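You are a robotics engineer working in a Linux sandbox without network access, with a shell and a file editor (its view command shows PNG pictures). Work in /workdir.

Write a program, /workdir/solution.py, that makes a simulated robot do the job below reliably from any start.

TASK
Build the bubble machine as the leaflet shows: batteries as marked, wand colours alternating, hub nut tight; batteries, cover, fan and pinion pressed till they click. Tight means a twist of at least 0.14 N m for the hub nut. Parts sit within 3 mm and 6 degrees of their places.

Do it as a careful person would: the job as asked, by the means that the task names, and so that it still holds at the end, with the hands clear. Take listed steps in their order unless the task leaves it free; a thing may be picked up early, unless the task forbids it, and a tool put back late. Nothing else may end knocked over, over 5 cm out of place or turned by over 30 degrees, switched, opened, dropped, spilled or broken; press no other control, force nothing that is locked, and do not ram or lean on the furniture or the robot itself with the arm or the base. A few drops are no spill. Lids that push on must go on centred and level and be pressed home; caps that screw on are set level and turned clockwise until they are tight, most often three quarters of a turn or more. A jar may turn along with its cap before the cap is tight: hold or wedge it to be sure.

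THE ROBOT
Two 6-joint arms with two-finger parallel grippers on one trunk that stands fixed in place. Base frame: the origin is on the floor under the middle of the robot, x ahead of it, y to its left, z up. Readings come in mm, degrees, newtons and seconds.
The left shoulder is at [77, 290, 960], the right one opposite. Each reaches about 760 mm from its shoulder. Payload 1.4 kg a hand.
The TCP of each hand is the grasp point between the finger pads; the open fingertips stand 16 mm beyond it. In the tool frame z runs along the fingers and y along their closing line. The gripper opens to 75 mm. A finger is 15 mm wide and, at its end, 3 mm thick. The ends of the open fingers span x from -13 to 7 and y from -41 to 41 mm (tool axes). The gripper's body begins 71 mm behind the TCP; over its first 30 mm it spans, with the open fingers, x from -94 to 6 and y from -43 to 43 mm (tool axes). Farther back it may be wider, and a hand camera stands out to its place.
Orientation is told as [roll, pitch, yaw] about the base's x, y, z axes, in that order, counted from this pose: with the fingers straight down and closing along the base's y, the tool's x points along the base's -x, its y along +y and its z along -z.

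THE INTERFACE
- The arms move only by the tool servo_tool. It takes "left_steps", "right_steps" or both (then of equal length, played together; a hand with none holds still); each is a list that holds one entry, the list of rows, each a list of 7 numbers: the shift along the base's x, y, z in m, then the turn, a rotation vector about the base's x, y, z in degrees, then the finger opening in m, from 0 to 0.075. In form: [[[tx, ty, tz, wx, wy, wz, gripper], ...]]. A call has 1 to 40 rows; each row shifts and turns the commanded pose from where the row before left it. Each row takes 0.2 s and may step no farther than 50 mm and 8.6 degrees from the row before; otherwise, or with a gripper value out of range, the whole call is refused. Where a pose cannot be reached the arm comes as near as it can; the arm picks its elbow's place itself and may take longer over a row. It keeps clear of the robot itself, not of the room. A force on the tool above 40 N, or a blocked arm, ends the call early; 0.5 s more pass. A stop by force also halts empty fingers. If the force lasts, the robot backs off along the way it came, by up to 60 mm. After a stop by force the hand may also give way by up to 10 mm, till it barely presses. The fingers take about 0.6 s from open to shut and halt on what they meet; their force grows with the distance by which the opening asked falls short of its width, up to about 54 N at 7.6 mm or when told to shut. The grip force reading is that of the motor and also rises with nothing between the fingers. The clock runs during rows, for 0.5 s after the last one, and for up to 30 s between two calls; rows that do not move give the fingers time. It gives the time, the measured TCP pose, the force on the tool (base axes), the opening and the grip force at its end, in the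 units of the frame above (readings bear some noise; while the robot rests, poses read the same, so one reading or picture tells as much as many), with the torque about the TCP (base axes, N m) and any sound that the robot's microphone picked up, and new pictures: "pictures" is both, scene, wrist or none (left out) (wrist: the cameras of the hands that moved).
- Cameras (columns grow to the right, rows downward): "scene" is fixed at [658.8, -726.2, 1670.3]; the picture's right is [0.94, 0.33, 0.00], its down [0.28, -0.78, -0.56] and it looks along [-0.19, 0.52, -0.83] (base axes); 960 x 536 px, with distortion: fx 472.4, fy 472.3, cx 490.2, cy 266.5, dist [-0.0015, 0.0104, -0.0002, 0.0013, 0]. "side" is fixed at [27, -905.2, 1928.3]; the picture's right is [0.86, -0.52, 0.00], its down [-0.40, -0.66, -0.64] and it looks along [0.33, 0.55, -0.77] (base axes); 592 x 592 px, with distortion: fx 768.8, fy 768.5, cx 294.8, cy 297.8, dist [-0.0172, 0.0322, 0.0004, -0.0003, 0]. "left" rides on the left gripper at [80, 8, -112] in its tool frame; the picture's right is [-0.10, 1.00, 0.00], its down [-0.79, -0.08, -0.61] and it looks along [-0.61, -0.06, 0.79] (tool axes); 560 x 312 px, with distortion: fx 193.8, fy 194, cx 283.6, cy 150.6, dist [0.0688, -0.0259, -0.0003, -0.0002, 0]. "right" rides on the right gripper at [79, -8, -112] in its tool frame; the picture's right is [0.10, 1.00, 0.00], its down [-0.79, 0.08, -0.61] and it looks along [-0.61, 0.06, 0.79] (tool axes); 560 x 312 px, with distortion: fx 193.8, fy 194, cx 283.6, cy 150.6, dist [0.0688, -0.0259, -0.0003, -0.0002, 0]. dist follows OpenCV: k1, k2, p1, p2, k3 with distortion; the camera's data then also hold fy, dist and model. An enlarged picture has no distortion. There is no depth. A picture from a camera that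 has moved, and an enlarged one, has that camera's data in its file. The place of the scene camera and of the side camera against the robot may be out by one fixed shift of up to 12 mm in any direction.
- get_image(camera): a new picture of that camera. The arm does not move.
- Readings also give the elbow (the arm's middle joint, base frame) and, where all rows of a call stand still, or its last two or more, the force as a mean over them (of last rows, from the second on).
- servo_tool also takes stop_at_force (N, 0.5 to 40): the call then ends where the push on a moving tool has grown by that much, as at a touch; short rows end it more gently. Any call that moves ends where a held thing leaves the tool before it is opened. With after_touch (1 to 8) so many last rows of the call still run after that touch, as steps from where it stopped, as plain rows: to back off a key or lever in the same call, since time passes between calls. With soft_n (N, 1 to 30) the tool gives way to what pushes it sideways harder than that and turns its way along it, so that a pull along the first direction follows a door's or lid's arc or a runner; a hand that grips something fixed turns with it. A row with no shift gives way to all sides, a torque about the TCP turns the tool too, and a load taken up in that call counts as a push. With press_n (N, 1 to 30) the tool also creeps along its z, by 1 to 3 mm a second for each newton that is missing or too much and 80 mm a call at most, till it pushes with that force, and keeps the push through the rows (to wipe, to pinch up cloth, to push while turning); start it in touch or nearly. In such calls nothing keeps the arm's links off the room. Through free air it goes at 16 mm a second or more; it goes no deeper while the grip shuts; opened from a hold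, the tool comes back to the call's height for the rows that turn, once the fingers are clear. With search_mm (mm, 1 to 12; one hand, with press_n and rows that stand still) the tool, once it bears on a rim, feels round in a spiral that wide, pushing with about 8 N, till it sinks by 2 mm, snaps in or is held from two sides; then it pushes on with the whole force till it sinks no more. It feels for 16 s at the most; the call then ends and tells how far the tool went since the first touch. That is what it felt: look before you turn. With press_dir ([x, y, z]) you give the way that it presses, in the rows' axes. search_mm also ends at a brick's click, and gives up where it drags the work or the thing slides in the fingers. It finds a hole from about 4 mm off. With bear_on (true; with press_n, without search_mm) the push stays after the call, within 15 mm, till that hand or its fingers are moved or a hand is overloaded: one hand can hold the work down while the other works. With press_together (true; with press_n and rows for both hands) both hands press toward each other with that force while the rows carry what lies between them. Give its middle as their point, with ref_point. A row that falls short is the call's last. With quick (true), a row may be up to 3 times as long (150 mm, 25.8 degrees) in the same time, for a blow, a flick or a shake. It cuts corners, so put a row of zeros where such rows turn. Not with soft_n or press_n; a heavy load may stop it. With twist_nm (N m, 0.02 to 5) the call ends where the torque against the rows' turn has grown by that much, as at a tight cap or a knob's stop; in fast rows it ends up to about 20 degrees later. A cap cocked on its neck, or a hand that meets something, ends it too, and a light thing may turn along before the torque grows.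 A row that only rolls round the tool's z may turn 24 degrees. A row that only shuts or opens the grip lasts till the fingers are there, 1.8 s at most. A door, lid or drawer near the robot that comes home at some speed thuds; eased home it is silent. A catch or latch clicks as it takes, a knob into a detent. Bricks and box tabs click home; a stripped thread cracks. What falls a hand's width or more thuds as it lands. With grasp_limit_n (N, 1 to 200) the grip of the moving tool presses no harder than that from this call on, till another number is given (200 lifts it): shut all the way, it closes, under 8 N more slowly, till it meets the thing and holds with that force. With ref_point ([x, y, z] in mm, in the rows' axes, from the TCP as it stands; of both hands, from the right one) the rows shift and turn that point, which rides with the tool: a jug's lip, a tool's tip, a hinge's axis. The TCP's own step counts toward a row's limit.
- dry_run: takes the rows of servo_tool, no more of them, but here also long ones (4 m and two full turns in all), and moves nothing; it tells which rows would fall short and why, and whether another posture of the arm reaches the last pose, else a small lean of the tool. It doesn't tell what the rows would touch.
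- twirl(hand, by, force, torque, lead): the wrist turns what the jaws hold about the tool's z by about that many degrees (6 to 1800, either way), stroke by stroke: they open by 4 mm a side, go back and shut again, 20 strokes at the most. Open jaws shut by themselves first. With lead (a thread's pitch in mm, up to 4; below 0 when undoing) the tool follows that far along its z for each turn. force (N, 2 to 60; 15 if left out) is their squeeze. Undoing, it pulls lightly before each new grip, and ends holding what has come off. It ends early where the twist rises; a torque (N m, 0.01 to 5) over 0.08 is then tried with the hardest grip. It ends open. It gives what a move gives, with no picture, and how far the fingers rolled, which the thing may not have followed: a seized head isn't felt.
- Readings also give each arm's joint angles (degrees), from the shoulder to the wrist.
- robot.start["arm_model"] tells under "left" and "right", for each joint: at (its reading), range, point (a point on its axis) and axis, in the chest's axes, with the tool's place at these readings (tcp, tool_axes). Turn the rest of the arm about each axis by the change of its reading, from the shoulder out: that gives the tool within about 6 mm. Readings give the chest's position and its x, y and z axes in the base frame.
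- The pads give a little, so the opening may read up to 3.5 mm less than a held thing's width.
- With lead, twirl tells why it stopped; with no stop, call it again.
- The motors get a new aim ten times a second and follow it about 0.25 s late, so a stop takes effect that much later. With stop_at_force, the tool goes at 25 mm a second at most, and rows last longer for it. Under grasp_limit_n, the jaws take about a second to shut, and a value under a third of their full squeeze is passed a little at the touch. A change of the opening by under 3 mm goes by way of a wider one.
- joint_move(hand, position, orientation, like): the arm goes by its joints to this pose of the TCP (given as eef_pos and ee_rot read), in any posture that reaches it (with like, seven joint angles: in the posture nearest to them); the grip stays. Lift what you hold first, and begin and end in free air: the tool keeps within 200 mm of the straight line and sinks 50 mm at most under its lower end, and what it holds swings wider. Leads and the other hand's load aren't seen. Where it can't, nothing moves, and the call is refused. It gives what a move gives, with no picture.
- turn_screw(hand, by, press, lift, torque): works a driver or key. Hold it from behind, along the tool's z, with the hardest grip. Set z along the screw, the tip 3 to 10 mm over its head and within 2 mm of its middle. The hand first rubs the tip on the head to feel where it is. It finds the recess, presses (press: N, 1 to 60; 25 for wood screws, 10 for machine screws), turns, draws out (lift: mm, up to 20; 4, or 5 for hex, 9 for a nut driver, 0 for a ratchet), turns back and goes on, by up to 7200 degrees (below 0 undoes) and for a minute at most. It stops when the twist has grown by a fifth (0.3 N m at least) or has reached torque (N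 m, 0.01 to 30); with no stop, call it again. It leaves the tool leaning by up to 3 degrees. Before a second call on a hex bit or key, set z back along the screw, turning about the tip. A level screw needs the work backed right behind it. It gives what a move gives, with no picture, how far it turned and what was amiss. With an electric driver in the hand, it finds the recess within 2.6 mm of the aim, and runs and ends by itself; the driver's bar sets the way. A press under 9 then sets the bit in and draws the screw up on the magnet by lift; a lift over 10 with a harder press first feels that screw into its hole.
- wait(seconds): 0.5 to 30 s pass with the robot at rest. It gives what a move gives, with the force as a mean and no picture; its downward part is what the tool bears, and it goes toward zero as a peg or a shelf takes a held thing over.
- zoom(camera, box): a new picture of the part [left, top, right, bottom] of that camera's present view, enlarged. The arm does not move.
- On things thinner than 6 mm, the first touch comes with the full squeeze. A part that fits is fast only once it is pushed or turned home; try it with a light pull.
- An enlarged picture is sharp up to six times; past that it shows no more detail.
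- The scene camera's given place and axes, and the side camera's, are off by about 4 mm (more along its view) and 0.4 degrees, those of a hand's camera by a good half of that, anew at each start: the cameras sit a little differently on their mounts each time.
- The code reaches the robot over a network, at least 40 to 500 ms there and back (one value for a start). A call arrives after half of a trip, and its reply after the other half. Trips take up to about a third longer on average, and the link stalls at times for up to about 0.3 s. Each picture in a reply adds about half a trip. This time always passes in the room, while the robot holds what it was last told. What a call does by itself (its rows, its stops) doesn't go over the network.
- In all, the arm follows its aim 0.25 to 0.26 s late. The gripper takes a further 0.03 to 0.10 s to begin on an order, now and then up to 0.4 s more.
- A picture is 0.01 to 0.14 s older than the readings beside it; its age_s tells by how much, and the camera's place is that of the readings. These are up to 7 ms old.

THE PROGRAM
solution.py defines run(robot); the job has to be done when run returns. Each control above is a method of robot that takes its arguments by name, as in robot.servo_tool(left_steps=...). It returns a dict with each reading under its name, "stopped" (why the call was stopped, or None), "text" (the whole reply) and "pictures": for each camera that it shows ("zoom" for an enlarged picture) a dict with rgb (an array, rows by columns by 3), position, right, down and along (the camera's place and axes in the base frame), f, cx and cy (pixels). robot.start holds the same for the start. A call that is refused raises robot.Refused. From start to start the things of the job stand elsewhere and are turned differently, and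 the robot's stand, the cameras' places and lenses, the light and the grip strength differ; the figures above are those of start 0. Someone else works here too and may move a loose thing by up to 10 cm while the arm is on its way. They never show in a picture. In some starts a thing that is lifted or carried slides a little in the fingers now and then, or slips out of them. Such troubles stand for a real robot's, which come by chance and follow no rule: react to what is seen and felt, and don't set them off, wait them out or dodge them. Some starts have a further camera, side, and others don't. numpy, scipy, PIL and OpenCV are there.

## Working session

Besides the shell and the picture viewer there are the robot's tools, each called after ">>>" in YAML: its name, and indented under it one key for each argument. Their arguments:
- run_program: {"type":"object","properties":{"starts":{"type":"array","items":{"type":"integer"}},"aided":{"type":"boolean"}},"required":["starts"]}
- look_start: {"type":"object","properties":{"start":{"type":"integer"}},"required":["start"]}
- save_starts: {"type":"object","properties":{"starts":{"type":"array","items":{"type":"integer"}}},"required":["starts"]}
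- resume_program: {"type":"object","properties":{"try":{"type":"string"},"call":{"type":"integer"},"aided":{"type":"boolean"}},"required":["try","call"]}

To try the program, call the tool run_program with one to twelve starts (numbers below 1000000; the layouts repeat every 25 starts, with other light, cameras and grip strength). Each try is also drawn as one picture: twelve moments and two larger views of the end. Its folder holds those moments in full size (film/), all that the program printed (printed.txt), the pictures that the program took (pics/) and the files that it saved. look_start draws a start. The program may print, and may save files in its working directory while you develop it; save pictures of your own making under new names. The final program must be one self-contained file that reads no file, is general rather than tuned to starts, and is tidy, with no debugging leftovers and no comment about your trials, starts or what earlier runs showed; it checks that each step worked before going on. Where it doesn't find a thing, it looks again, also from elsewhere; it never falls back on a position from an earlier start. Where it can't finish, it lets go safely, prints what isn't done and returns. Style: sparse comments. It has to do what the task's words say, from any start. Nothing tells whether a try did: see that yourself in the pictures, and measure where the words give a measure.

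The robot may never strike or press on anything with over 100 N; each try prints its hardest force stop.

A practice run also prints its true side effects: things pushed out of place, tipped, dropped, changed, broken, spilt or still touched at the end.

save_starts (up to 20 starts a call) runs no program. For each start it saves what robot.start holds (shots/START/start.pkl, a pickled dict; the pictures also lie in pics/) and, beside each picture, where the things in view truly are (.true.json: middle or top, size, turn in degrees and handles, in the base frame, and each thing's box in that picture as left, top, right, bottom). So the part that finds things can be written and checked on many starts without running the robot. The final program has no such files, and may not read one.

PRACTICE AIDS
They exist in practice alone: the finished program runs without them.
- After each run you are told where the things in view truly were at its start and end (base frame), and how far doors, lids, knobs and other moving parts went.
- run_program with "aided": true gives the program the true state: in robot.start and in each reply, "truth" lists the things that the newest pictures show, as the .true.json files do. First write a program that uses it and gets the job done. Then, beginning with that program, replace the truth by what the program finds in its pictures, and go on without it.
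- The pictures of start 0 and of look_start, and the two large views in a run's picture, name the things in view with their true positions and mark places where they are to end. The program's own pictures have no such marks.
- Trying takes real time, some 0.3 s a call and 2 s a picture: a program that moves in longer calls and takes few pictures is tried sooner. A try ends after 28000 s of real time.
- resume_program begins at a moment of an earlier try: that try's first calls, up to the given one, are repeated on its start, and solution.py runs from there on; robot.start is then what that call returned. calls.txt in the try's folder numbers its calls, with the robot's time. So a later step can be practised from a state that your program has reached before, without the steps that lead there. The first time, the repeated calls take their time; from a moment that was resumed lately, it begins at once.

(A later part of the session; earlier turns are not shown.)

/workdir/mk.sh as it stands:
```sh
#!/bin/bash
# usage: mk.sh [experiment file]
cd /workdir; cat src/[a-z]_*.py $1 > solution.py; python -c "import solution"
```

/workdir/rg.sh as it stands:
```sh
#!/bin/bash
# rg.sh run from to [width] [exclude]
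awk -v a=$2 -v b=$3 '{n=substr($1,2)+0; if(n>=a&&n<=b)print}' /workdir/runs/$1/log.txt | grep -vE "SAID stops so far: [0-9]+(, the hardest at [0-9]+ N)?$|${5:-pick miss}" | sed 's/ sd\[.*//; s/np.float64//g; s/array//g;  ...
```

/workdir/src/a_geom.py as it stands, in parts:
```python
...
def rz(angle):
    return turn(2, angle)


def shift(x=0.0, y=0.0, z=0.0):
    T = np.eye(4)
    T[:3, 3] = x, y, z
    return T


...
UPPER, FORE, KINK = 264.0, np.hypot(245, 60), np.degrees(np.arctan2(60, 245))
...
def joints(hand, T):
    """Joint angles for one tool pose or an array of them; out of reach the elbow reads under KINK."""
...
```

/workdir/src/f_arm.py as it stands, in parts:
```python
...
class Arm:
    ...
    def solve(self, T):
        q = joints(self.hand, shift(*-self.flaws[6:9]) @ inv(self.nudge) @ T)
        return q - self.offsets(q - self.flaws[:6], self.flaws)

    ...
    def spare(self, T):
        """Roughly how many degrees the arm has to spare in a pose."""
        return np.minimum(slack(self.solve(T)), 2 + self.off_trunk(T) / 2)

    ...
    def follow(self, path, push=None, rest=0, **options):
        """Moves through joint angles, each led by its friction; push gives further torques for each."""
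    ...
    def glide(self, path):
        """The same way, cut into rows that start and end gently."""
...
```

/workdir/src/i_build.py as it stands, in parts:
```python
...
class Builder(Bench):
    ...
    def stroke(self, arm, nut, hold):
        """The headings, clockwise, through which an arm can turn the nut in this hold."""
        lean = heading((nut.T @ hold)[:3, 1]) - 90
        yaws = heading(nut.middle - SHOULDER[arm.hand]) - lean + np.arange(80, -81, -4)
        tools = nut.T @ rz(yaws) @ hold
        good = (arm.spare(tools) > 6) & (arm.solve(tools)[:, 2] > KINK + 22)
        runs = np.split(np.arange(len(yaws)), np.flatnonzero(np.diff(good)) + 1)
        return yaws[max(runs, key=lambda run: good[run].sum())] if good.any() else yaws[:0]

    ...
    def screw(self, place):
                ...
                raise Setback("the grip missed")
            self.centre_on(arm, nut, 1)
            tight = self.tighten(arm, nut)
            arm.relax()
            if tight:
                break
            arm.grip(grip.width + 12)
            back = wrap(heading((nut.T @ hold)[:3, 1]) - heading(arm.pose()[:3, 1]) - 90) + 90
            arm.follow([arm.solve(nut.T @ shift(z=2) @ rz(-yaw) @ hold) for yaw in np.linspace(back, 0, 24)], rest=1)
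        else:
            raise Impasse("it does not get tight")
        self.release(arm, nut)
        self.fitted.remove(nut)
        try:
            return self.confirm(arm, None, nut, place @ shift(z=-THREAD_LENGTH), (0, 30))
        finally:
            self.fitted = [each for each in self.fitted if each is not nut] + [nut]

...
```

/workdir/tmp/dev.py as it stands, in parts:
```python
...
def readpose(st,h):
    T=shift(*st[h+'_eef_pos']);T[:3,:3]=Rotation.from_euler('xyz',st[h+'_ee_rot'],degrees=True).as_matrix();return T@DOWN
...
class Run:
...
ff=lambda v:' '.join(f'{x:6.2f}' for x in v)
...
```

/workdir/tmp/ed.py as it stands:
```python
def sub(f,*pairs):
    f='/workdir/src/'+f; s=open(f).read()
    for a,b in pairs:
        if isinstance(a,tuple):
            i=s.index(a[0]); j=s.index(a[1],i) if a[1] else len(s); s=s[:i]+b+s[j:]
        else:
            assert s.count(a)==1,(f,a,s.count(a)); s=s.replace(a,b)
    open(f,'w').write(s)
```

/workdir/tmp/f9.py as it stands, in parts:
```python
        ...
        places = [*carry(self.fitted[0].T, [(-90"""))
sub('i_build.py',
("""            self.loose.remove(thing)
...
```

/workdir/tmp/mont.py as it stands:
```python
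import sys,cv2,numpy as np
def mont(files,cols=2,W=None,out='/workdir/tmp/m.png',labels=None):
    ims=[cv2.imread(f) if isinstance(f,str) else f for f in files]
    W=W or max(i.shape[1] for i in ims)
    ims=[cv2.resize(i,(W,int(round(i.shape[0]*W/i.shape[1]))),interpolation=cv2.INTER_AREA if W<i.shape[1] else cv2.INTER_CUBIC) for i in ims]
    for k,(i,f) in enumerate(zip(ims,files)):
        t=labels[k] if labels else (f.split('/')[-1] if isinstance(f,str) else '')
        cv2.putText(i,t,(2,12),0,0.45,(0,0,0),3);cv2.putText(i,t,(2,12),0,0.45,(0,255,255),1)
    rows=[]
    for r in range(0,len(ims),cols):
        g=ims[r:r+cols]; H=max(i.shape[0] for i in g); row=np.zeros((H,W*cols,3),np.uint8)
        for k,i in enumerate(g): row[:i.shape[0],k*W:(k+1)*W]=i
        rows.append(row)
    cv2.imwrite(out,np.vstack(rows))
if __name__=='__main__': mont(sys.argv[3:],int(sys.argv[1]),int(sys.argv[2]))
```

```bash
cd /workdir && ./rg.sh 023_start32 885 945 150; cat > tmp/q1.py <<'E'
from dev import *
R=Run('023_start32')
for k,name,a,r in R.L['calls']:
    if 890<=k<=930 and name=='servo_tool':
        h='left' if 'left_steps' in a else 'right'
        print(k,h,len(a[h+'_steps'][0]),ff(joints(h,readpose(r,h))),np.array(r[h+'_eef_pos']),r[h+'_width'],r.get(h+'_mean force'),(r['stopped'] or '')[:40])
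E
cd tmp; python q1.py
```

```text
885 base #538 0.40 n1356 d[1.7 1.2 0.4 0.3 0.2 0.45]
886 locate right 4 #539 0.66 n209 d[2.0 0.8 0.1 0.1 -0.1 -0.01]
888 locate right 2 #540 0.71 n206 d[-0.1 0.1 -0.1 -0.1 0.0 -0. ]
894 STROKE 28.4 39
895 locate right 1 #541 0.73 n193 d[0.6 0.0 0.5 -0. -0.0 -0. ]
896 SAID stopped in row 6 (right hand): the torque grew by the amount asked; the commanded pose is now the measured one
897 creep 137.9 1 0.0 28.40
898 creep 137.9 2 0.0 28.40
900 creep 0.5 1 -0.0 28.40
901 creep 0.5 2 0.0 28.40
905 locate right 2 #542 0.16 n201 d[-1.2 1.6 -5.3 0.2 0.0 0.01]
905 locate right 9 #543 0.63 n90 d[-17.5 -7.3 -19.1 -1.5 4.1 0.06]
911 STROKE 0.0 39
911 SETBACK the grip missed
914 base #544 0.47 n2247 d[-0.0 -0.3 0. 0. -0. 0.05]
916 base #545 0.08 n1240 d[8.8 12.9 1.6 0.3 -0.7 -1.74]
916 base #546 0.30 n1296 d[19.9 9.0 21.0 0.9 -1.9 1.09]
917 base #547 0.46 n2332 d[-0.0 -0.3 0. 0. -0. 0.03]
918 locate right 4 #548 0.16 n210 d[8.9 1.4 0.1 -0.0 0.8 -0.01]
918 locate right 9 #549 0.65 n190 d[13.4 5.4 21.8 1.6 -3.9 -0.06]
920 locate right 2 #550 0.70 n204 d[-0.2 0.2 -0.3 -0.0 -0.0 0. ]
926 STROKE 29.0 40
927 locate right 1 #551 0.73 n200 d[-0.9 -0.5 -0.1 0.0 0.0 0. ]
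928 SAID stopped in row 3 (right hand): the torque grew by the amount asked; the commanded pose is now the measured one
929 creep 154.2 1 0.0 29.00
930 creep 154.2 2 0.0 29.00
932 creep 0.0 1 0.0 29.00
933 creep 0.0 2 -0.0 29.00
937 locate right 2 #552 0.71 n188 d[-6.3 -2.9 -8.1 -0.5 1.1 0.02]
943 STROKE 29.0 40
944 locate right 1 #553 0.07 n191 d[0.1 -0.0 -0.1 0.0 0.0 -0. ]
944 locate right 9 #554 0.72 n194 d[4.9 2.2 7.0 0.5 -1.2 -0.02]
945 SAID stopped in row 24 (right hand): the torque grew by the amount asked; the commanded pose is now the measured one
890 right 2  21.80  63.05  35.47  81.35  24.15  80.25 [513.3 -88.  859.2] 42.0 None 
891 right 2  21.95  62.48  36.58  80.78  24.15  80.20 [511.9 -87.2 859.1] 42.0 None 
892 right 2  21.91  62.80  36.00  81.34  24.20  80.27 [511.4 -87.6 859. ] 42.0 None 
893 right 2  21.78  63.17  35.14  81.73  24.18  80.26 [512.8 -88.3 859.6] 42.0 None 
894 right 2  21.90  62.60  35.87  81.02  24.08  80.19 [513.6 -87.2 861.2] 28.4 [0.79, 0.3, 0.02] 
896 right 40  22.26  54.42  51.73  66.77  22.04  64.39 [511.  -87.7 859.6] 28.4 None stopped in row 6 (right hand): the torqu
897 right 4  22.39  54.88  51.16  67.21  21.61  63.25 [510.  -87.9 858.1] 28.4 [-3.32, -2.03, 7.75] 
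898 right 3  22.08  55.09  50.78  67.34  21.63  62.70 [511.4 -90.  858.1] 28.4 [-3.96, -0.59, 8.04] 
899 right 37  29.20  64.21  33.03  82.12 -24.44 -76.68 [511.8 -81.7 860.3] 28.4 [-1.35, -2.57, 4.15] 
900 right 3  29.22  64.27  33.03  82.34 -24.42 -77.54 [511.3 -81.5 859.8] 28.4 [-0.39, -1.21, 9.94] 
901 right 3  29.27  65.39  30.80  83.96 -24.62 -78.91 [511.7 -81.3 860. ] 28.4 [-0.67, -0.77, 9.21] 
902 right 3  29.15  70.18  22.36  89.48 -24.76 -78.73 [510.3 -83.7 856. ] 28.4 [-0.43, 0.23, 0.24] 
903 right 2  29.14  69.79  22.02  88.45 -24.78 -78.58 [515.7 -80.9 860.4] 42.3 [1.79, 1.16, 1.51] 
904 right 25  21.47  67.04  27.98  86.71  24.49  80.41 [512.4 -90.4 858.3] 42.3 None 
906 right 3  21.73  61.44  35.55  79.56  24.57  81.09 [523.  -83.6 872.7] 42.0 None 
907 right 5  21.69  60.98  36.67  79.07  24.70  81.10 [521.7 -84.1 871.7] 42.0 None 
908 right 5  21.48  60.97  36.68  79.12  25.01  81.32 [522.1 -85.  871.9] 42.0 None 
909 right 5  21.60  60.98  36.72  79.10  25.01  81.40 [521.6 -84.  871.6] 42.0 None 
910 right 5  21.60  60.98  36.71  79.07  25.01  81.29 [521.7 -84.  871.7] 42.0 None 
911 right 2  21.75  61.23  36.32  82.45  25.26  80.62 [508.  -87.1 871.4] 0.0 [0.88, -0.61, 7.59] 
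912 right 3  21.49  63.21  30.70  85.64  25.45  81.13 [512.8 -87.1 879.3] 0.0 [-1.78, -0.6, -0.26] 
913 right 2  21.58  62.50  32.99  84.42  25.41  81.11 [510.7 -87.2 875.3] 8.1 [0.9, 0.25, 0.04] 
915 right 5  19.77  61.59  32.26  84.80  29.49  82.31 [516.1 -89.4 888.7] 42.0 [0.66, 0.16, -0.53] 
919 right 6  20.10  64.94  31.87  83.36  29.42  82.31 [517.3 -86.1 862.1] 42.0 None 
921 right 2  20.20  64.09  33.71  81.95  29.46  82.20 [517.3 -85.  861.3] 42.0 None 
922 right 2  19.90  63.34  34.73  81.15  29.50  81.86 [518.9 -87.1 863.2] 42.0 None 
923 right 2  19.93  63.66  34.04  81.69  29.43  81.82 [518.6 -87.1 863.5] 42.0 None 
924 right 2  19.97  63.18  35.06  80.87  29.57  82.18 [519.  -86.2 863.2] 42.0 None 
925 right 2  19.73  63.30  34.78  81.93  29.61  82.05 [516.4 -89.3 863.5] 42.0 None 
926 right 2  19.71  63.12  35.05  82.19  29.68  81.90 [514.6 -89.9 863.9] 29.0 [1.58, 0.47, -0.41] 
928 right 40  20.00  61.40  38.48  79.46  29.38  79.72 [513.3 -88.3 863.2] 29.0 None stopped in row 3 (right hand): the torqu
929 right 3  20.06  60.53  40.47  78.11  29.07  78.22 [511.6 -89.2 861.6] 29.0 [-0.34, -1.26, 11.28] 
930 right 3  19.92  59.51  42.46  76.36  28.94  76.54 [512.  -90.4 861.4] 29.0 [1.05, -0.46, 11.63] 
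```

```bash
cd /workdir/tmp && python - <<'E'
from ed import sub
sub('i_build.py',
("""        good = (arm.spare(tools) > 6) & (arm.solve(tools)[:, 2] > KINK + 22)
""","""        bends = arm.solve(tools)[:, 2] - KINK
        good = (arm.spare(tools) > 6) & (bends > np.clip(np.median(bends), 22, 32))
"""),
("""            arm.follow([arm.solve(nut.T @ shift(z=2) @ rz(-yaw) @ hold) for yaw in np.linspace(back, 0, 24)], rest=1)
""","""            arm.follow(arm.glide([arm.solve(nut.T @ shift(z=2) @ rz(-yaw) @ hold) for yaw in np.linspace(back, 0, 24)]), rest=2)
"""))
E
cd ..; cat exp/e10.py; cat sm.py; ./mk.sh; grep -n "PLAN\|SETBACK" runs/023_start30/log.txt | cut -c1-150 | head
```

```text
def experiment(robot):
    b=Builder(robot); restore(b,STATE)
    arm=b.arms[0]; shut=hand_points(0)
    for spin,lean,back,force in ((0,56,18,5),(0,50,10,5),(-65,56,10,5),(65,56,10,5)):
        b.find(COVER)
        thing=next(t for t in b.loose if t.kind is COVER); b.hint=thing.middle
        out=unit((thing.middle-SHOULDER['left'])*(1,1,0))
        point=carry(thing.T,(0,0,22))-back*out
        T = tool(point, heading(point - SHOULDER[arm.hand]), lean) @ rz(spin)
        tips = carry(T, shut[shut[:, 2] > 15.9])
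        T = shift(*point - tips[tips[:, 2] < tips[:, 2].min() + 0.5].mean(0)) @ T
        print(spin,lean,thing.middle.round(),round(yaw_of(thing.T)-heading(out)),arm.solve(T).round())
        try: b.pull(thing,arm,T,-40*out)
        except Setback as e: print(e)
    b.find(COVER); thing=next(t for t in b.loose if t.kind is COVER); print(thing.middle.round())
import sys,re,glob
W=int(sys.argv[2]) if len(sys.argv)>2 else 700
for d in sorted(glob.glob(f'/workdir/runs/{sys.argv[1]}'),key=lambda d:int(d.split('start')[1])):
    out=[]
    for l in open(d+'/log.txt'):
        m=re.match(r'\[(\d+) (\d+)s\] (PLAN|FETCH|DRAG|SETBACK|PECK|RESULT|BASE MOVED|gone|STROKE|Traceback|TOPPLED|FINAL|NOTE)(.*)',l)
        if not m: continue
        n,t,tag,rest=m.groups()
        if tag=='PLAN': w=f"|{n}{rest.split('[')[0].rstrip()}:"+''.join(x[0] for x in re.findall(r"'(left|right)'",rest))
        elif tag=='RESULT':
            v=[float(x) for x in rest.split('[')[1].split(']')[0].split()]; e=sum(x*x for x in v[:2])**.5; s=float(re.search(r'score (\S+)',rest)[1])
            w='ok' if e<1.6 and s>.33 else f'R({e:.1f},{v[2]:.0f},{s})'
        elif tag=='SETBACK': w=f'!{n}'+('DROP' if 'slipped' in rest else 'blocked' if 'blocked' in rest else rest.replace('it is ','').replace('it ','')[:22])
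        elif tag=='PECK': w='p'
        elif tag=='STROKE': w='s'
        elif tag=='DRAG': w='DRAG'
        else: w=tag+rest.split('[')[0].rstrip()[:40]
        if out and out[-1][0]==w: out[-1][1]+=1
        else: out.append([w,1])
    s=' '.join(w+(f'x{k}' if k>1 else '') for w,k in out)+' |'
    s=re.sub(r'\|\d+[a-z ]+:[lr] ok (?=\|)','.',s).replace(' wand','')
    print(d.split('start')[-1]+':',s[:W])
25:[60 110s] PLAN battery [('right', 14, np.float64(10.4), array([41., 45., 93., 44., 14., 85.]), array([29., 60., 60., 47.,  8., 62.]))]
63:[95 175s] PLAN battery [('left', 14, np.float64(12.0), array([-25.,  61.,  62.,  59., -26., -89.]), array([-37.,  63.,  56.,  41., -15., -51.]))]
97:[129 232s] PLAN cover [('left', 54, np.float64(16.0), array([-28.,  74.,  46.,  22.,  20.,  24.]), array([-29.,  64.,  58.,  34., -40., -51.]))]
135:[167 287s] PLAN gear motor [('right', 28, np.float64(19.5), array([22., 74., 41., 28.,  4.,  7.]), array([ 24.,  70.,  42.,  68., -41., -82.]))]
153:[184 330s] SETBACK it slipped out of the fingers
```

>>> run_program:
  starts: [30,6,38,27,42,26,28,33,34,35]

```text
start 30: the program ran to its end; ended at 401 s after 207 calls; force stops 0; side effects: none; picture: runs/024_start30/film.png
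truly, at the start (base frame, mm): fan motor middle [413.0, 124.0, 757.0], turned 55.0 degrees; gear motor middle [639.0, -47.0, 758.0], turned 164.0 degrees; fan duct middle [500.0, 208.0, 765.0], turned 153.0 degrees; small gear middle [539.0, 104.0, 749.0], turned -121.0 degrees; large gear middle [634.0, 242.0, 753.0], turned -156.0 degrees; wick holder middle [632.0, -394.0, 755.0], turned 103.0 degrees; foam wick middle [649.0, -229.0, 763.0], turned 12.0 degrees; wand hub middle [774.0, -513.0, 745.0], turned -34.0 degrees; yellow bubble wand middle [366.0, -137.0, 748.0], turned -5.0 degrees; pink bubble wand middle [359.0, -358.0, 748.0], turned -166.0 degrees; yellow bubble wand middle [565.0, -579.0, 748.0], turned 67.0 degrees; pink bubble wand middle [346.0, -213.0, 748.0], turned -73.0 degrees; yellow bubble wand middle [501.0, -387.0, 748.0], turned 132.0 degrees; pink bubble wand middle [352.0, -539.0, 748.0], turned 136.0 degrees; battery middle [472.0, 61.0, 747.0], turned -115.0 degrees; battery middle [356.0, -26.0, 747.0], turned -55.0 degrees
truly, at the end (base frame, mm): fan motor middle [413.0, 124.0, 757.0], turned 55.0 degrees; gear motor middle [639.0, -47.0, 758.0], turned 164.0 degrees; fan duct middle [500.0, 208.0, 765.0], turned 153.0 degrees; small gear middle [539.0, 104.0, 749.0], turned -121.0 degrees; large gear middle [634.0, 242.0, 753.0], turned -156.0 degrees; wick holder middle [632.0, -394.0, 755.0], turned 103.0 degrees; foam wick middle [649.0, -229.0, 763.0], turned 12.0 degrees; wand hub middle [774.0, -513.0, 745.0], turned -34.0 degrees; yellow bubble wand middle [366.0, -137.0, 748.0], turned -5.0 degrees; pink bubble wand middle [359.0, -358.0, 748.0], turned -166.0 degrees; yellow bubble wand middle [565.0, -579.0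, 748.0], turned 67.0 degrees; pink bubble wand middle [346.0, -213.0, 748.0], turned -73.0 degrees; yellow bubble wand middle [501.0, -387.0, 748.0], turned 132.0 degrees; pink bubble wand middle [352.0, -539.0, 748.0], turned 136.0 degrees; battery middle [472.0, 61.0, 747.0], turned -115.0 degrees; battery middle [523.0, -52.0, 768.0], turned -90.0 degrees
Not done: fitting the battery and all that follows (it lies the other way round).
calls 207 sim 401 wall 527 cpu 46

start 6: the program ran to its end; ended at 312 s after 200 calls; force stops 0; side effects: none; picture: runs/024_start6/film.png
truly, at the start (base frame, mm): fan motor middle [535.0, 357.0, 757.0], turned 161.0 degrees; gear motor middle [591.0, 296.0, 758.0], turned 120.0 degrees; fan duct middle [484.0, 29.0, 765.0], turned -169.0 degrees; small gear middle [509.0, 279.0, 749.0], turned -9.0 degrees; large gear middle [682.0, 284.0, 753.0], turned -38.0 degrees; wick holder middle [556.0, -317.0, 755.0], turned 80.0 degrees; foam wick middle [469.0, -114.0, 763.0], turned 112.0 degrees; wand hub middle [715.0, -376.0, 745.0], turned -129.0 degrees; yellow bubble wand middle [449.0, -48.0, 748.0], turned -165.0 degrees; pink bubble wand middle [481.0, -364.0, 748.0], turned 109.0 degrees; yellow bubble wand middle [694.0, -551.0, 748.0], turned -110.0 degrees; pink bubble wand middle [603.0, -557.0, 748.0], turned -176.0 degrees; yellow bubble wand middle [523.0, -456.0, 748.0], turned 56.0 degrees; pink bubble wand middle [503.0, -227.0, 748.0], turned -79.0 degrees; battery middle [472.0, 126.0, 747.0], turned -81.0 degrees; battery middle [603.0, 220.0, 747.0], turned -65.0 degrees
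truly, at the end (base frame, mm): fan motor middle [535.0, 357.0, 757.0], turned 161.0 degrees; gear motor middle [591.0, 296.0, 758.0], turned 120.0 degrees; fan duct middle [484.0, 29.0, 765.0], turned -169.0 degrees; small gear middle [509.0, 279.0, 749.0], turned -9.0 degrees; large gear middle [682.0, 284.0, 753.0], turned -38.0 degrees; wick holder middle [556.0, -317.0, 755.0], turned 80.0 degrees; foam wick middle [469.0, -114.0, 763.0], turned 112.0 degrees; wand hub middle [715.0, -376.0, 745.0], turned -129.0 degrees; yellow bubble wand middle [449.0, -48.0, 748.0], turned -165.0 degrees; pink bubble wand middle [481.0, -364.0, 748.0], turned 109.0 degrees; yellow bubble wand middle [694.0, -551.0, 748.0], turned -110.0 degrees; pink bubble wand middle [603.0, -557.0, 748.0], turned -176.0 degrees; yellow bubble wand middle [523.0, -456.0, 748.0], turned 56.0 degrees; pink bubble wand middle [503.0, -227.0, 748.0], turned -79.0 degrees; battery middle [472.0, 126.0, 747.0], turned -81.0 degrees; battery middle [603.0, 220.0, 747.0], turned -65.0 degrees
Not done: fitting the battery and all that follows (it lies the other way round).
calls 200 sim 312 wall 474 cpu 53

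start 38: the program ran to its end; ended at 1775 s after 1101 calls; force stops 0; side effects: none; picture: runs/024_start38/film.png
truly, at the start (base frame, mm): fan motor middle [630.0, -35.0, 757.0], turned 91.0 degrees; gear motor middle [656.0, 148.0, 758.0], turned 0.0 degrees; fan duct middle [630.0, 457.0, 765.0], turned 42.0 degrees; small gear middle [517.0, 502.0, 749.0], turned 48.0 degrees; large gear middle [505.0, 153.0, 753.0], turned 18.0 degrees; wick holder middle [417.0, -395.0, 755.0], turned -60.0 degrees; foam wick middle [717.0, -125.0, 763.0], turned -92.0 degrees; wand hub middle [749.0, -309.0, 745.0], turned -30.0 degrees; yellow bubble wand middle [431.0, -297.0, 748.0], turned -92.0 degrees; pink bubble wand middle [389.0, -22.0, 748.0], turned 123.0 degrees; yellow bubble wand middle [696.0, -193.0, 748.0], turned 161.0 degrees; pink bubble wand middle [568.0, -353.0, 748.0], turned -179.0 degrees; yellow bubble wand middle [523.0, -492.0, 748.0], turned -97.0 degrees; pink bubble wand middle [371.0, -197.0, 748.0], turned -132.0 degrees; battery middle [331.0, 160.0, 747.0], turned -83.0 degrees; battery middle [425.0, 135.0, 747.0], turned -64.0 degrees
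truly, at the end (base frame, mm): fan motor middle [509.0, -142.0, 776.0], turned 61.0 degrees; gear motor middle [559.0, -55.0, 777.0], turned -49.0 degrees; fan duct middle [510.0, -142.0, 784.0], turned 3.0 degrees; small gear middle [553.0, -80.0, 794.0], turned -31.0 degrees; large gear middle [510.0, -80.0, 798.0], turned -1.0 degrees; wick holder middle [510.0, -18.0, 774.0], turned -30.0 degrees; foam wick middle [511.0, -18.0, 786.0], turned -81.0 degrees; wand hub middle [509.0, -80.0, 816.0], turned -29.0 degrees; yellow bubble wand middle [549.0, -103.0, 822.0], turned -29.0 degrees; pink bubble wand middle [549.0, -57.0, 822.0], turned 31.0 degrees; yellow bubble wand middle [469.0, -104.0, 822.0], turned -149.0 degrees; pink bubble wand middle [469.0, -57.0, 822.0], turned 149.0 degrees; yellow bubble wand middle [508.0, -34.0, 822.0], turned 91.0 degrees; pink bubble wand middle [510.0, -126.0, 822.0], turned -89.0 degrees; battery middle [497.0, 48.0, 768.0], turned -89.0 degrees; battery middle [523.0, 48.0, 768.0], turned -90.0 degrees
The bubble machine is built.
calls 1101 sim 1774 wall 3531 cpu 171

start 27: the program ran to its end; ended at 2828 s after 1816 calls; force stops 0; side effects: none; picture: runs/024_start27/film.png
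truly, at the start (base frame, mm): fan motor middle [487.0, 139.0, 757.0], turned 117.0 degrees; gear motor middle [412.0, 371.0, 758.0], turned -110.0 degrees; fan duct middle [477.0, 216.0, 765.0], turned 5.0 degrees; small gear middle [721.0, 156.0, 749.0], turned -152.0 degrees; large gear middle [479.0, 344.0, 753.0], turned 85.0 degrees; wick holder middle [636.0, -208.0, 755.0], turned -76.0 degrees; foam wick middle [578.0, -277.0, 763.0], turned 146.0 degrees; wand hub middle [552.0, -386.0, 745.0], turned -92.0 degrees; yellow bubble wand middle [412.0, -252.0, 748.0], turned -9.0 degrees; pink bubble wand middle [422.0, -503.0, 748.0], turned -67.0 degrees; yellow bubble wand middle [538.0, -547.0, 748.0], turned 63.0 degrees; pink bubble wand middle [350.0, -498.0, 748.0], turned -61.0 degrees; yellow bubble wand middle [703.0, -7.0, 748.0], turned -176.0 degrees; pink bubble wand middle [389.0, -88.0, 748.0], turned 119.0 degrees; battery middle [410.0, 46.0, 747.0], turned -60.0 degrees; battery middle [364.0, 134.0, 747.0], turned -80.0 degrees
truly, at the end (base frame, mm): fan motor middle [510.0, -142.0, 776.0], turned 77.0 degrees; gear motor middle [559.0, -54.0, 777.0], turned -171.0 degrees; fan duct middle [511.0, -141.0, 784.0], turned -25.0 degrees; small gear middle [553.0, -80.0, 794.0], turned 149.0 degrees; large gear middle [510.0, -80.0, 798.0], turned -84.0 degrees; wick holder middle [510.0, -18.0, 774.0], turned -74.0 degrees; foam wick middle [511.0, -17.0, 786.0], turned 176.0 degrees; wand hub middle [510.0, -80.0, 816.0], turned 146.0 degrees; yellow bubble wand middle [468.0, -100.0, 822.0], turned -154.0 degrees; pink bubble wand middle [358.0, -2.0, 748.0], turned 120.0 degrees; yellow bubble wand middle [548.0, -106.0, 822.0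], turned -34.0 degrees; pink bubble wand middle [506.0, -125.0, 822.0], turned -94.0 degrees; yellow bubble wand middle [513.0, -33.0, 822.0], turned 86.0 degrees; pink bubble wand middle [472.0, -53.0, 822.0], turned 146.0 degrees; battery middle [523.0, 48.0, 768.0], turned -89.0 degrees; battery middle [497.0, 48.0, 768.0], turned -89.0 degrees
The bubble machine is built.
calls 1816 sim 2828 wall 6508 cpu 481

start 42: the program ran to its end; ended at 1833 s after 1129 calls; force stops 0; side effects: none; picture: runs/024_start42/film.png
truly, at the start (base frame, mm): fan motor middle [681.0, 138.0, 757.0], turned 8.0 degrees; gear motor middle [372.0, 245.0, 758.0], turned 14.0 degrees; fan duct middle [678.0, 223.0, 765.0], turned -94.0 degrees; small gear middle [571.0, 269.0, 749.0], turned 138.0 degrees; large gear middle [534.0, 374.0, 753.0], turned -176.0 degrees; wick holder middle [672.0, -146.0, 755.0], turned 109.0 degrees; foam wick middle [415.0, -200.0, 763.0], turned -179.0 degrees; wand hub middle [577.0, -376.0, 745.0], turned 11.0 degrees; yellow bubble wand middle [496.0, -488.0, 748.0], turned -111.0 degrees; pink bubble wand middle [346.0, -352.0, 748.0], turned 117.0 degrees; yellow bubble wand middle [768.0, -298.0, 748.0], turned 106.0 degrees; pink bubble wand middle [438.0, -397.0, 748.0], turned 170.0 degrees; yellow bubble wand middle [716.0, -441.0, 748.0], turned -145.0 degrees; pink bubble wand middle [422.0, -577.0, 748.0], turned -143.0 degrees; battery middle [376.0, 85.0, 747.0], turned -68.0 degrees; battery middle [378.0, 157.0, 747.0], turned -53.0 degrees
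truly, at the end (base frame, mm): fan motor middle [510.0, -142.0, 776.0], turned -12.0 degrees; gear motor middle [559.0, -55.0, 777.0], turned -65.0 degrees; fan duct middle [510.0, -142.0, 784.0], turned -104.0 degrees; small gear middle [552.0, -80.0, 794.0], turned 78.0 degrees; large gear middle [510.0, -80.0, 798.0], turned 134.0 degrees; wick holder middle [510.0, -18.0, 774.0], turned 99.0 degrees; foam wick middle [510.0, -18.0, 786.0], turned -169.0 degrees; wand hub middle [509.0, -80.0, 816.0], turned 26.0 degrees; yellow bubble wand middle [547.0, -106.0, 822.0], turned -34.0 degrees; pink bubble wand middle [470.0, -55.0, 822.0], turned 146.0 degrees; yellow bubble wand middle [468.0, -101.0, 822.0], turned -154.0 degrees; pink bubble wand middle [506.0, -126.0, 822.0], turned -94.0 degrees; yellow bubble wand middle [512.0, -34.0, 822.0], turned 86.0 degrees; pink bubble wand middle [550.0, -59.0, 822.0], turned 28.0 degrees; battery middle [497.0, 48.0, 768.0], turned -89.0 degrees; battery middle [523.0, 48.0, 768.0], turned -90.0 degrees
The bubble machine is built.
calls 1129 sim 1833 wall 3568 cpu 165

start 26: the program ran to its end; ended at 1767 s after 1042 calls; force stops 0; side effects: none; picture: runs/024_start26/film.png
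truly, at the start (base frame, mm): fan motor middle [298.0, 331.0, 757.0], turned 10.0 degrees; gear motor middle [424.0, 315.0, 758.0], turned -177.0 degrees; fan duct middle [609.0, -92.0, 765.0], turned 150.0 degrees; small gear middle [326.0, -14.0, 749.0], turned -179.0 degrees; large gear middle [435.0, 175.0, 753.0], turned -155.0 degrees; wick holder middle [581.0, -178.0, 755.0], turned -112.0 degrees; foam wick middle [677.0, -209.0, 763.0], turned 121.0 degrees; wand hub middle [665.0, -394.0, 745.0], turned 113.0 degrees; yellow bubble wand middle [341.0, -375.0, 748.0], turned 4.0 degrees; pink bubble wand middle [469.0, -488.0, 748.0], turned 90.0 degrees; yellow bubble wand middle [390.0, -603.0, 748.0], turned -171.0 degrees; pink bubble wand middle [554.0, -310.0, 748.0], turned -29.0 degrees; yellow bubble wand middle [276.0, 52.0, 748.0], turned 117.0 degrees; pink bubble wand middle [466.0, -268.0, 748.0], turned -21.0 degrees; battery middle [357.0, 92.0, 747.0], turned -97.0 degrees; battery middle [366.0, 169.0, 747.0], turned -116.0 degrees
truly, at the end (base frame, mm): fan motor middle [460.0, -141.0, 776.0], turned -92.0 degrees; gear motor middle [509.0, -54.0, 777.0], turned 122.0 degrees; fan duct middle [461.0, -142.0, 784.0], turned 151.0 degrees; small gear middle [503.0, -79.0, 794.0], turned 151.0 degrees; large gear middle [461.0, -80.0, 798.0], turned -175.0 degrees; wick holder middle [460.0, -17.0, 774.0], turned -73.0 degrees; foam wick middle [460.0, -18.0, 786.0], turned 141.0 degrees; wand hub middle [460.0, -80.0, 816.0], turned 151.0 degrees; yellow bubble wand middle [499.0, -56.0, 822.0], turned 31.0 degrees; pink bubble wand middle [459.0, -34.0, 822.0], turned 91.0 degrees; yellow bubble wand middle [461.0, -126.0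, 822.0], turned -90.0 degrees; pink bubble wand middle [420.0, -103.0, 822.0], turned -150.0 degrees; yellow bubble wand middle [420.0, -57.0, 822.0], turned 151.0 degrees; pink bubble wand middle [500.0, -102.0, 822.0], turned -30.0 degrees; battery middle [473.0, 49.0, 768.0], turned -90.0 degrees; battery middle [447.0, 48.0, 768.0], turned -89.0 degrees
The bubble machine is built.
calls 1042 sim 1767 wall 3560 cpu 158

start 28: the program ran to its end; ended at 1857 s after 1112 calls; force stops 0; side effects: none; picture: runs/024_start28/film.png
truly, at the start (base frame, mm): fan motor middle [379.0, 228.0, 757.0], turned -91.0 degrees; gear motor middle [452.0, 185.0, 758.0], turned 51.0 degrees; fan duct middle [371.0, 471.0, 765.0], turned -138.0 degrees; small gear middle [486.0, 298.0, 749.0], turned 106.0 degrees; large gear middle [609.0, 47.0, 753.0], turned -124.0 degrees; wick holder middle [363.0, -293.0, 755.0], turned -37.0 degrees; foam wick middle [357.0, -435.0, 763.0], turned -52.0 degrees; wand hub middle [458.0, -360.0, 745.0], turned 8.0 degrees; yellow bubble wand middle [302.0, -103.0, 748.0], turned -142.0 degrees; pink bubble wand middle [411.0, -544.0, 748.0], turned 61.0 degrees; yellow bubble wand middle [319.0, -581.0, 748.0], turned -119.0 degrees; pink bubble wand middle [446.0, -466.0, 748.0], turned -154.0 degrees; yellow bubble wand middle [613.0, -417.0, 748.0], turned -180.0 degrees; pink bubble wand middle [628.0, -504.0, 748.0], turned -144.0 degrees; battery middle [362.0, 93.0, 747.0], turned -101.0 degrees; battery middle [332.0, 178.0, 747.0], turned -82.0 degrees
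truly, at the end (base frame, mm): fan motor middle [460.0, -143.0, 776.0], turned -118.0 degrees; gear motor middle [509.0, -56.0, 777.0], turned 3.0 degrees; fan duct middle [460.0, -143.0, 784.0], turned 132.0 degrees; small gear middle [503.0, -81.0, 794.0], turned 37.0 degrees; large gear middle [460.0, -81.0, 798.0], turned -152.0 degrees; wick holder middle [460.0, -19.0, 774.0], turned 4.0 degrees; foam wick middle [460.0, -19.0, 786.0], turned 10.0 degrees; wand hub middle [460.0, -81.0, 816.0], turned 31.0 degrees; yellow bubble wand middle [421.0, -104.0, 822.0], turned -149.0 degrees; pink bubble wand middle [500.0, -57.0, 822.0], turned 31.0 degrees; yellow bubble wand middle [501.0, -103.0, 822.0], turned -28.0 degrees; pink bubble wand middle [461.0, -127.0, 822.0], turned -89.0 degrees; yellow bubble wand middle [459.0, -35.0, 822.0], turned 91.0 degrees; pink bubble wand middle [420.0, -58.0, 822.0], turned 150.0 degrees; battery middle [447.0, 47.0, 768.0], turned -90.0 degrees; battery middle [473.0, 47.0, 768.0], turned -90.0 degrees
The bubble machine is built.
calls 1112 sim 1857 wall 3539 cpu 156

start 33: the program ran to its end; ended at 1710 s after 1085 calls; force stops 0; side effects: none; picture: runs/024_start33/film.png
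truly, at the start (base frame, mm): fan motor middle [697.0, -16.0, 757.0], turned -84.0 degrees; gear motor middle [391.0, 52.0, 758.0], turned -33.0 degrees; fan duct middle [596.0, 196.0, 765.0], turned -67.0 degrees; small gear middle [347.0, 310.0, 749.0], turned -79.0 degrees; large gear middle [686.0, 48.0, 753.0], turned 100.0 degrees; wick holder middle [361.0, -144.0, 755.0], turned -150.0 degrees; foam wick middle [399.0, -346.0, 763.0], turned -103.0 degrees; wand hub middle [687.0, -136.0, 745.0], turned -35.0 degrees; yellow bubble wand middle [369.0, -415.0, 748.0], turned -57.0 degrees; pink bubble wand middle [572.0, -274.0, 748.0], turned -79.0 degrees; yellow bubble wand middle [668.0, -519.0, 748.0], turned 156.0 degrees; pink bubble wand middle [467.0, -395.0, 748.0], turned -69.0 degrees; yellow bubble wand middle [318.0, -244.0, 748.0], turned -45.0 degrees; pink bubble wand middle [448.0, -274.0, 748.0], turned 82.0 degrees; battery middle [496.0, 136.0, 747.0], turned -72.0 degrees; battery middle [405.0, 123.0, 747.0], turned -56.0 degrees
truly, at the end (base frame, mm): fan motor middle [510.0, -142.0, 776.0], turned -162.0 degrees; gear motor middle [559.0, -55.0, 777.0], turned -54.0 degrees; fan duct middle [510.0, -142.0, 784.0], turned -77.0 degrees; small gear middle [553.0, -80.0, 794.0], turned 171.0 degrees; large gear middle [510.0, -80.0, 798.0], turned 92.0 degrees; wick holder middle [510.0, -18.0, 774.0], turned -130.0 degrees; foam wick middle [510.0, -17.0, 786.0], turned -63.0 degrees; wand hub middle [510.0, -81.0, 816.0], turned -83.0 degrees; yellow bubble wand middle [467.0, -63.0, 822.0], turned 158.0 degrees; pink bubble wand middle [504.0, -35.0, 822.0], turned 95.0 degrees; yellow bubble wand middle [546.0, -52.0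, 822.0], turned 38.0 degrees; pink bubble wand middle [552.0, -98.0, 822.0], turned -22.0 degrees; yellow bubble wand middle [516.0, -126.0, 822.0], turned -81.0 degrees; pink bubble wand middle [473.0, -109.0, 822.0], turned -143.0 degrees; battery middle [497.0, 48.0, 768.0], turned -90.0 degrees; battery middle [523.0, 48.0, 768.0], turned -90.0 degrees
The bubble machine is built.
calls 1085 sim 1710 wall 3121 cpu 181

start 34: the program ran to its end; ended at 1205 s after 843 calls; force stops 0; side effects: none; picture: runs/024_start34/film.png
truly, at the start (base frame, mm): fan motor middle [279.0, -102.0, 757.0], turned -89.0 degrees; gear motor middle [558.0, 208.0, 758.0], turned -71.0 degrees; fan duct middle [621.0, 17.0, 765.0], turned -40.0 degrees; small gear middle [617.0, 166.0, 749.0], turned 9.0 degrees; large gear middle [488.0, 152.0, 753.0], turned -88.0 degrees; wick holder middle [560.0, -348.0, 755.0], turned -119.0 degrees; foam wick middle [415.0, -551.0, 763.0], turned -76.0 degrees; wand hub middle [749.0, -347.0, 745.0], turned -68.0 degrees; yellow bubble wand middle [317.0, -7.0, 748.0], turned -34.0 degrees; pink bubble wand middle [475.0, -325.0, 748.0], turned 159.0 degrees; yellow bubble wand middle [387.0, -402.0, 748.0], turned -160.0 degrees; pink bubble wand middle [563.0, -507.0, 748.0], turned 37.0 degrees; yellow bubble wand middle [768.0, -462.0, 748.0], turned -13.0 degrees; pink bubble wand middle [359.0, -623.0, 748.0], turned -101.0 degrees; battery middle [326.0, 164.0, 747.0], turned -93.0 degrees; battery middle [386.0, 133.0, 747.0], turned -93.0 degrees
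truly, at the end (base frame, mm): fan motor middle [461.0, -191.0, 776.0], turned -112.0 degrees; gear motor middle [509.0, -104.0, 777.0], turned -120.0 degrees; fan duct middle [460.0, -192.0, 784.0], turned -39.0 degrees; small gear middle [503.0, -129.0, 794.0], turned -40.0 degrees; large gear middle [460.0, -129.0, 798.0], turned -117.0 degrees; wick holder middle [460.0, -67.0, 774.0], turned -107.0 degrees; foam wick middle [461.0, -67.0, 786.0], turned -14.0 degrees; wand hub middle [460.0, -129.0, 816.0], turned -89.0 degrees; yellow bubble wand middle [500.0, -151.0, 822.0], turned -29.0 degrees; pink bubble wand middle [461.0, -175.0, 822.0], turned -90.0 degrees; yellow bubble wand middle [421.0, -152.0, 822.0], turned -149.0 degrees; pink bubble wand middle [563.0, -507.0, 748.0], turned 37.0 degrees; yellow bubble wand middle [409.0, -542.0, 747.0], turned 148.0 degrees; pink bubble wand middle [500.0, -105.0, 822.0], turned 33.0 degrees; battery middle [447.0, -1.0, 768.0], turned -89.0 degrees; battery middle [473.0, -1.0, 768.0], turned -89.0 degrees
Not done: fitting the yellow wand and all that follows (it is out of reach).
calls 843 sim 1205 wall 1791 cpu 153

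start 35: the program ran to its end; ended at 1995 s after 1094 calls; force stops 0; side effects: none; picture: runs/024_start35/film.png
truly, at the start (base frame, mm): fan motor middle [304.0, -4.0, 757.0], turned -134.0 degrees; gear motor middle [507.0, 118.0, 758.0], turned 43.0 degrees; fan duct middle [583.0, 283.0, 765.0], turned -135.0 degrees; small gear middle [297.0, 252.0, 749.0], turned -176.0 degrees; large gear middle [625.0, 151.0, 753.0], turned -79.0 degrees; wick holder middle [632.0, -358.0, 755.0], turned 66.0 degrees; foam wick middle [295.0, -603.0, 763.0], turned 46.0 degrees; wand hub middle [674.0, -459.0, 745.0], turned 145.0 degrees; yellow bubble wand middle [332.0, -499.0, 748.0], turned 89.0 degrees; pink bubble wand middle [602.0, -249.0, 748.0], turned -1.0 degrees; yellow bubble wand middle [359.0, -251.0, 748.0], turned 85.0 degrees; pink bubble wand middle [637.0, -572.0, 748.0], turned -70.0 degrees; yellow bubble wand middle [296.0, -293.0, 748.0], turned -97.0 degrees; pink bubble wand middle [423.0, -372.0, 748.0], turned -120.0 degrees; battery middle [322.0, 122.0, 747.0], turned -95.0 degrees; battery middle [430.0, 120.0, 747.0], turned -54.0 degrees
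truly, at the end (base frame, mm): fan motor middle [460.0, -242.0, 776.0], turned 155.0 degrees; gear motor middle [509.0, -155.0, 777.0], turned -46.0 degrees; fan duct middle [460.0, -242.0, 784.0], turned 105.0 degrees; small gear middle [503.0, -180.0, 794.0], turned 134.0 degrees; large gear middle [460.0, -181.0, 798.0], turned -110.0 degrees; wick holder middle [460.0, -118.0, 774.0], turned 76.0 degrees; foam wick middle [460.0, -118.0, 786.0], turned 146.0 degrees; wand hub middle [460.0, -180.0, 816.0], turned 147.0 degrees; yellow bubble wand middle [419.0, -201.0, 822.0], turned -153.0 degrees; pink bubble wand middle [501.0, -159.0, 822.0], turned 27.0 degrees; yellow bubble wand middle [498.0, -206.0, 822.0], turned -33.0 degrees; pink bubble wand middle [421.0, -155.0, 822.0], turned 146.0 degrees; yellow bubble wand middle [462.0, -135.0, 822.0], turned 88.0 degrees; pink bubble wand middle [457.0, -226.0, 822.0], turned -94.0 degrees; battery middle [473.0, -52.0, 768.0], turned -90.0 degrees; battery middle [447.0, -52.0, 768.0], turned -89.0 degrees
The bubble machine is built.
calls 1094 sim 1994 wall 3886 cpu 184
```

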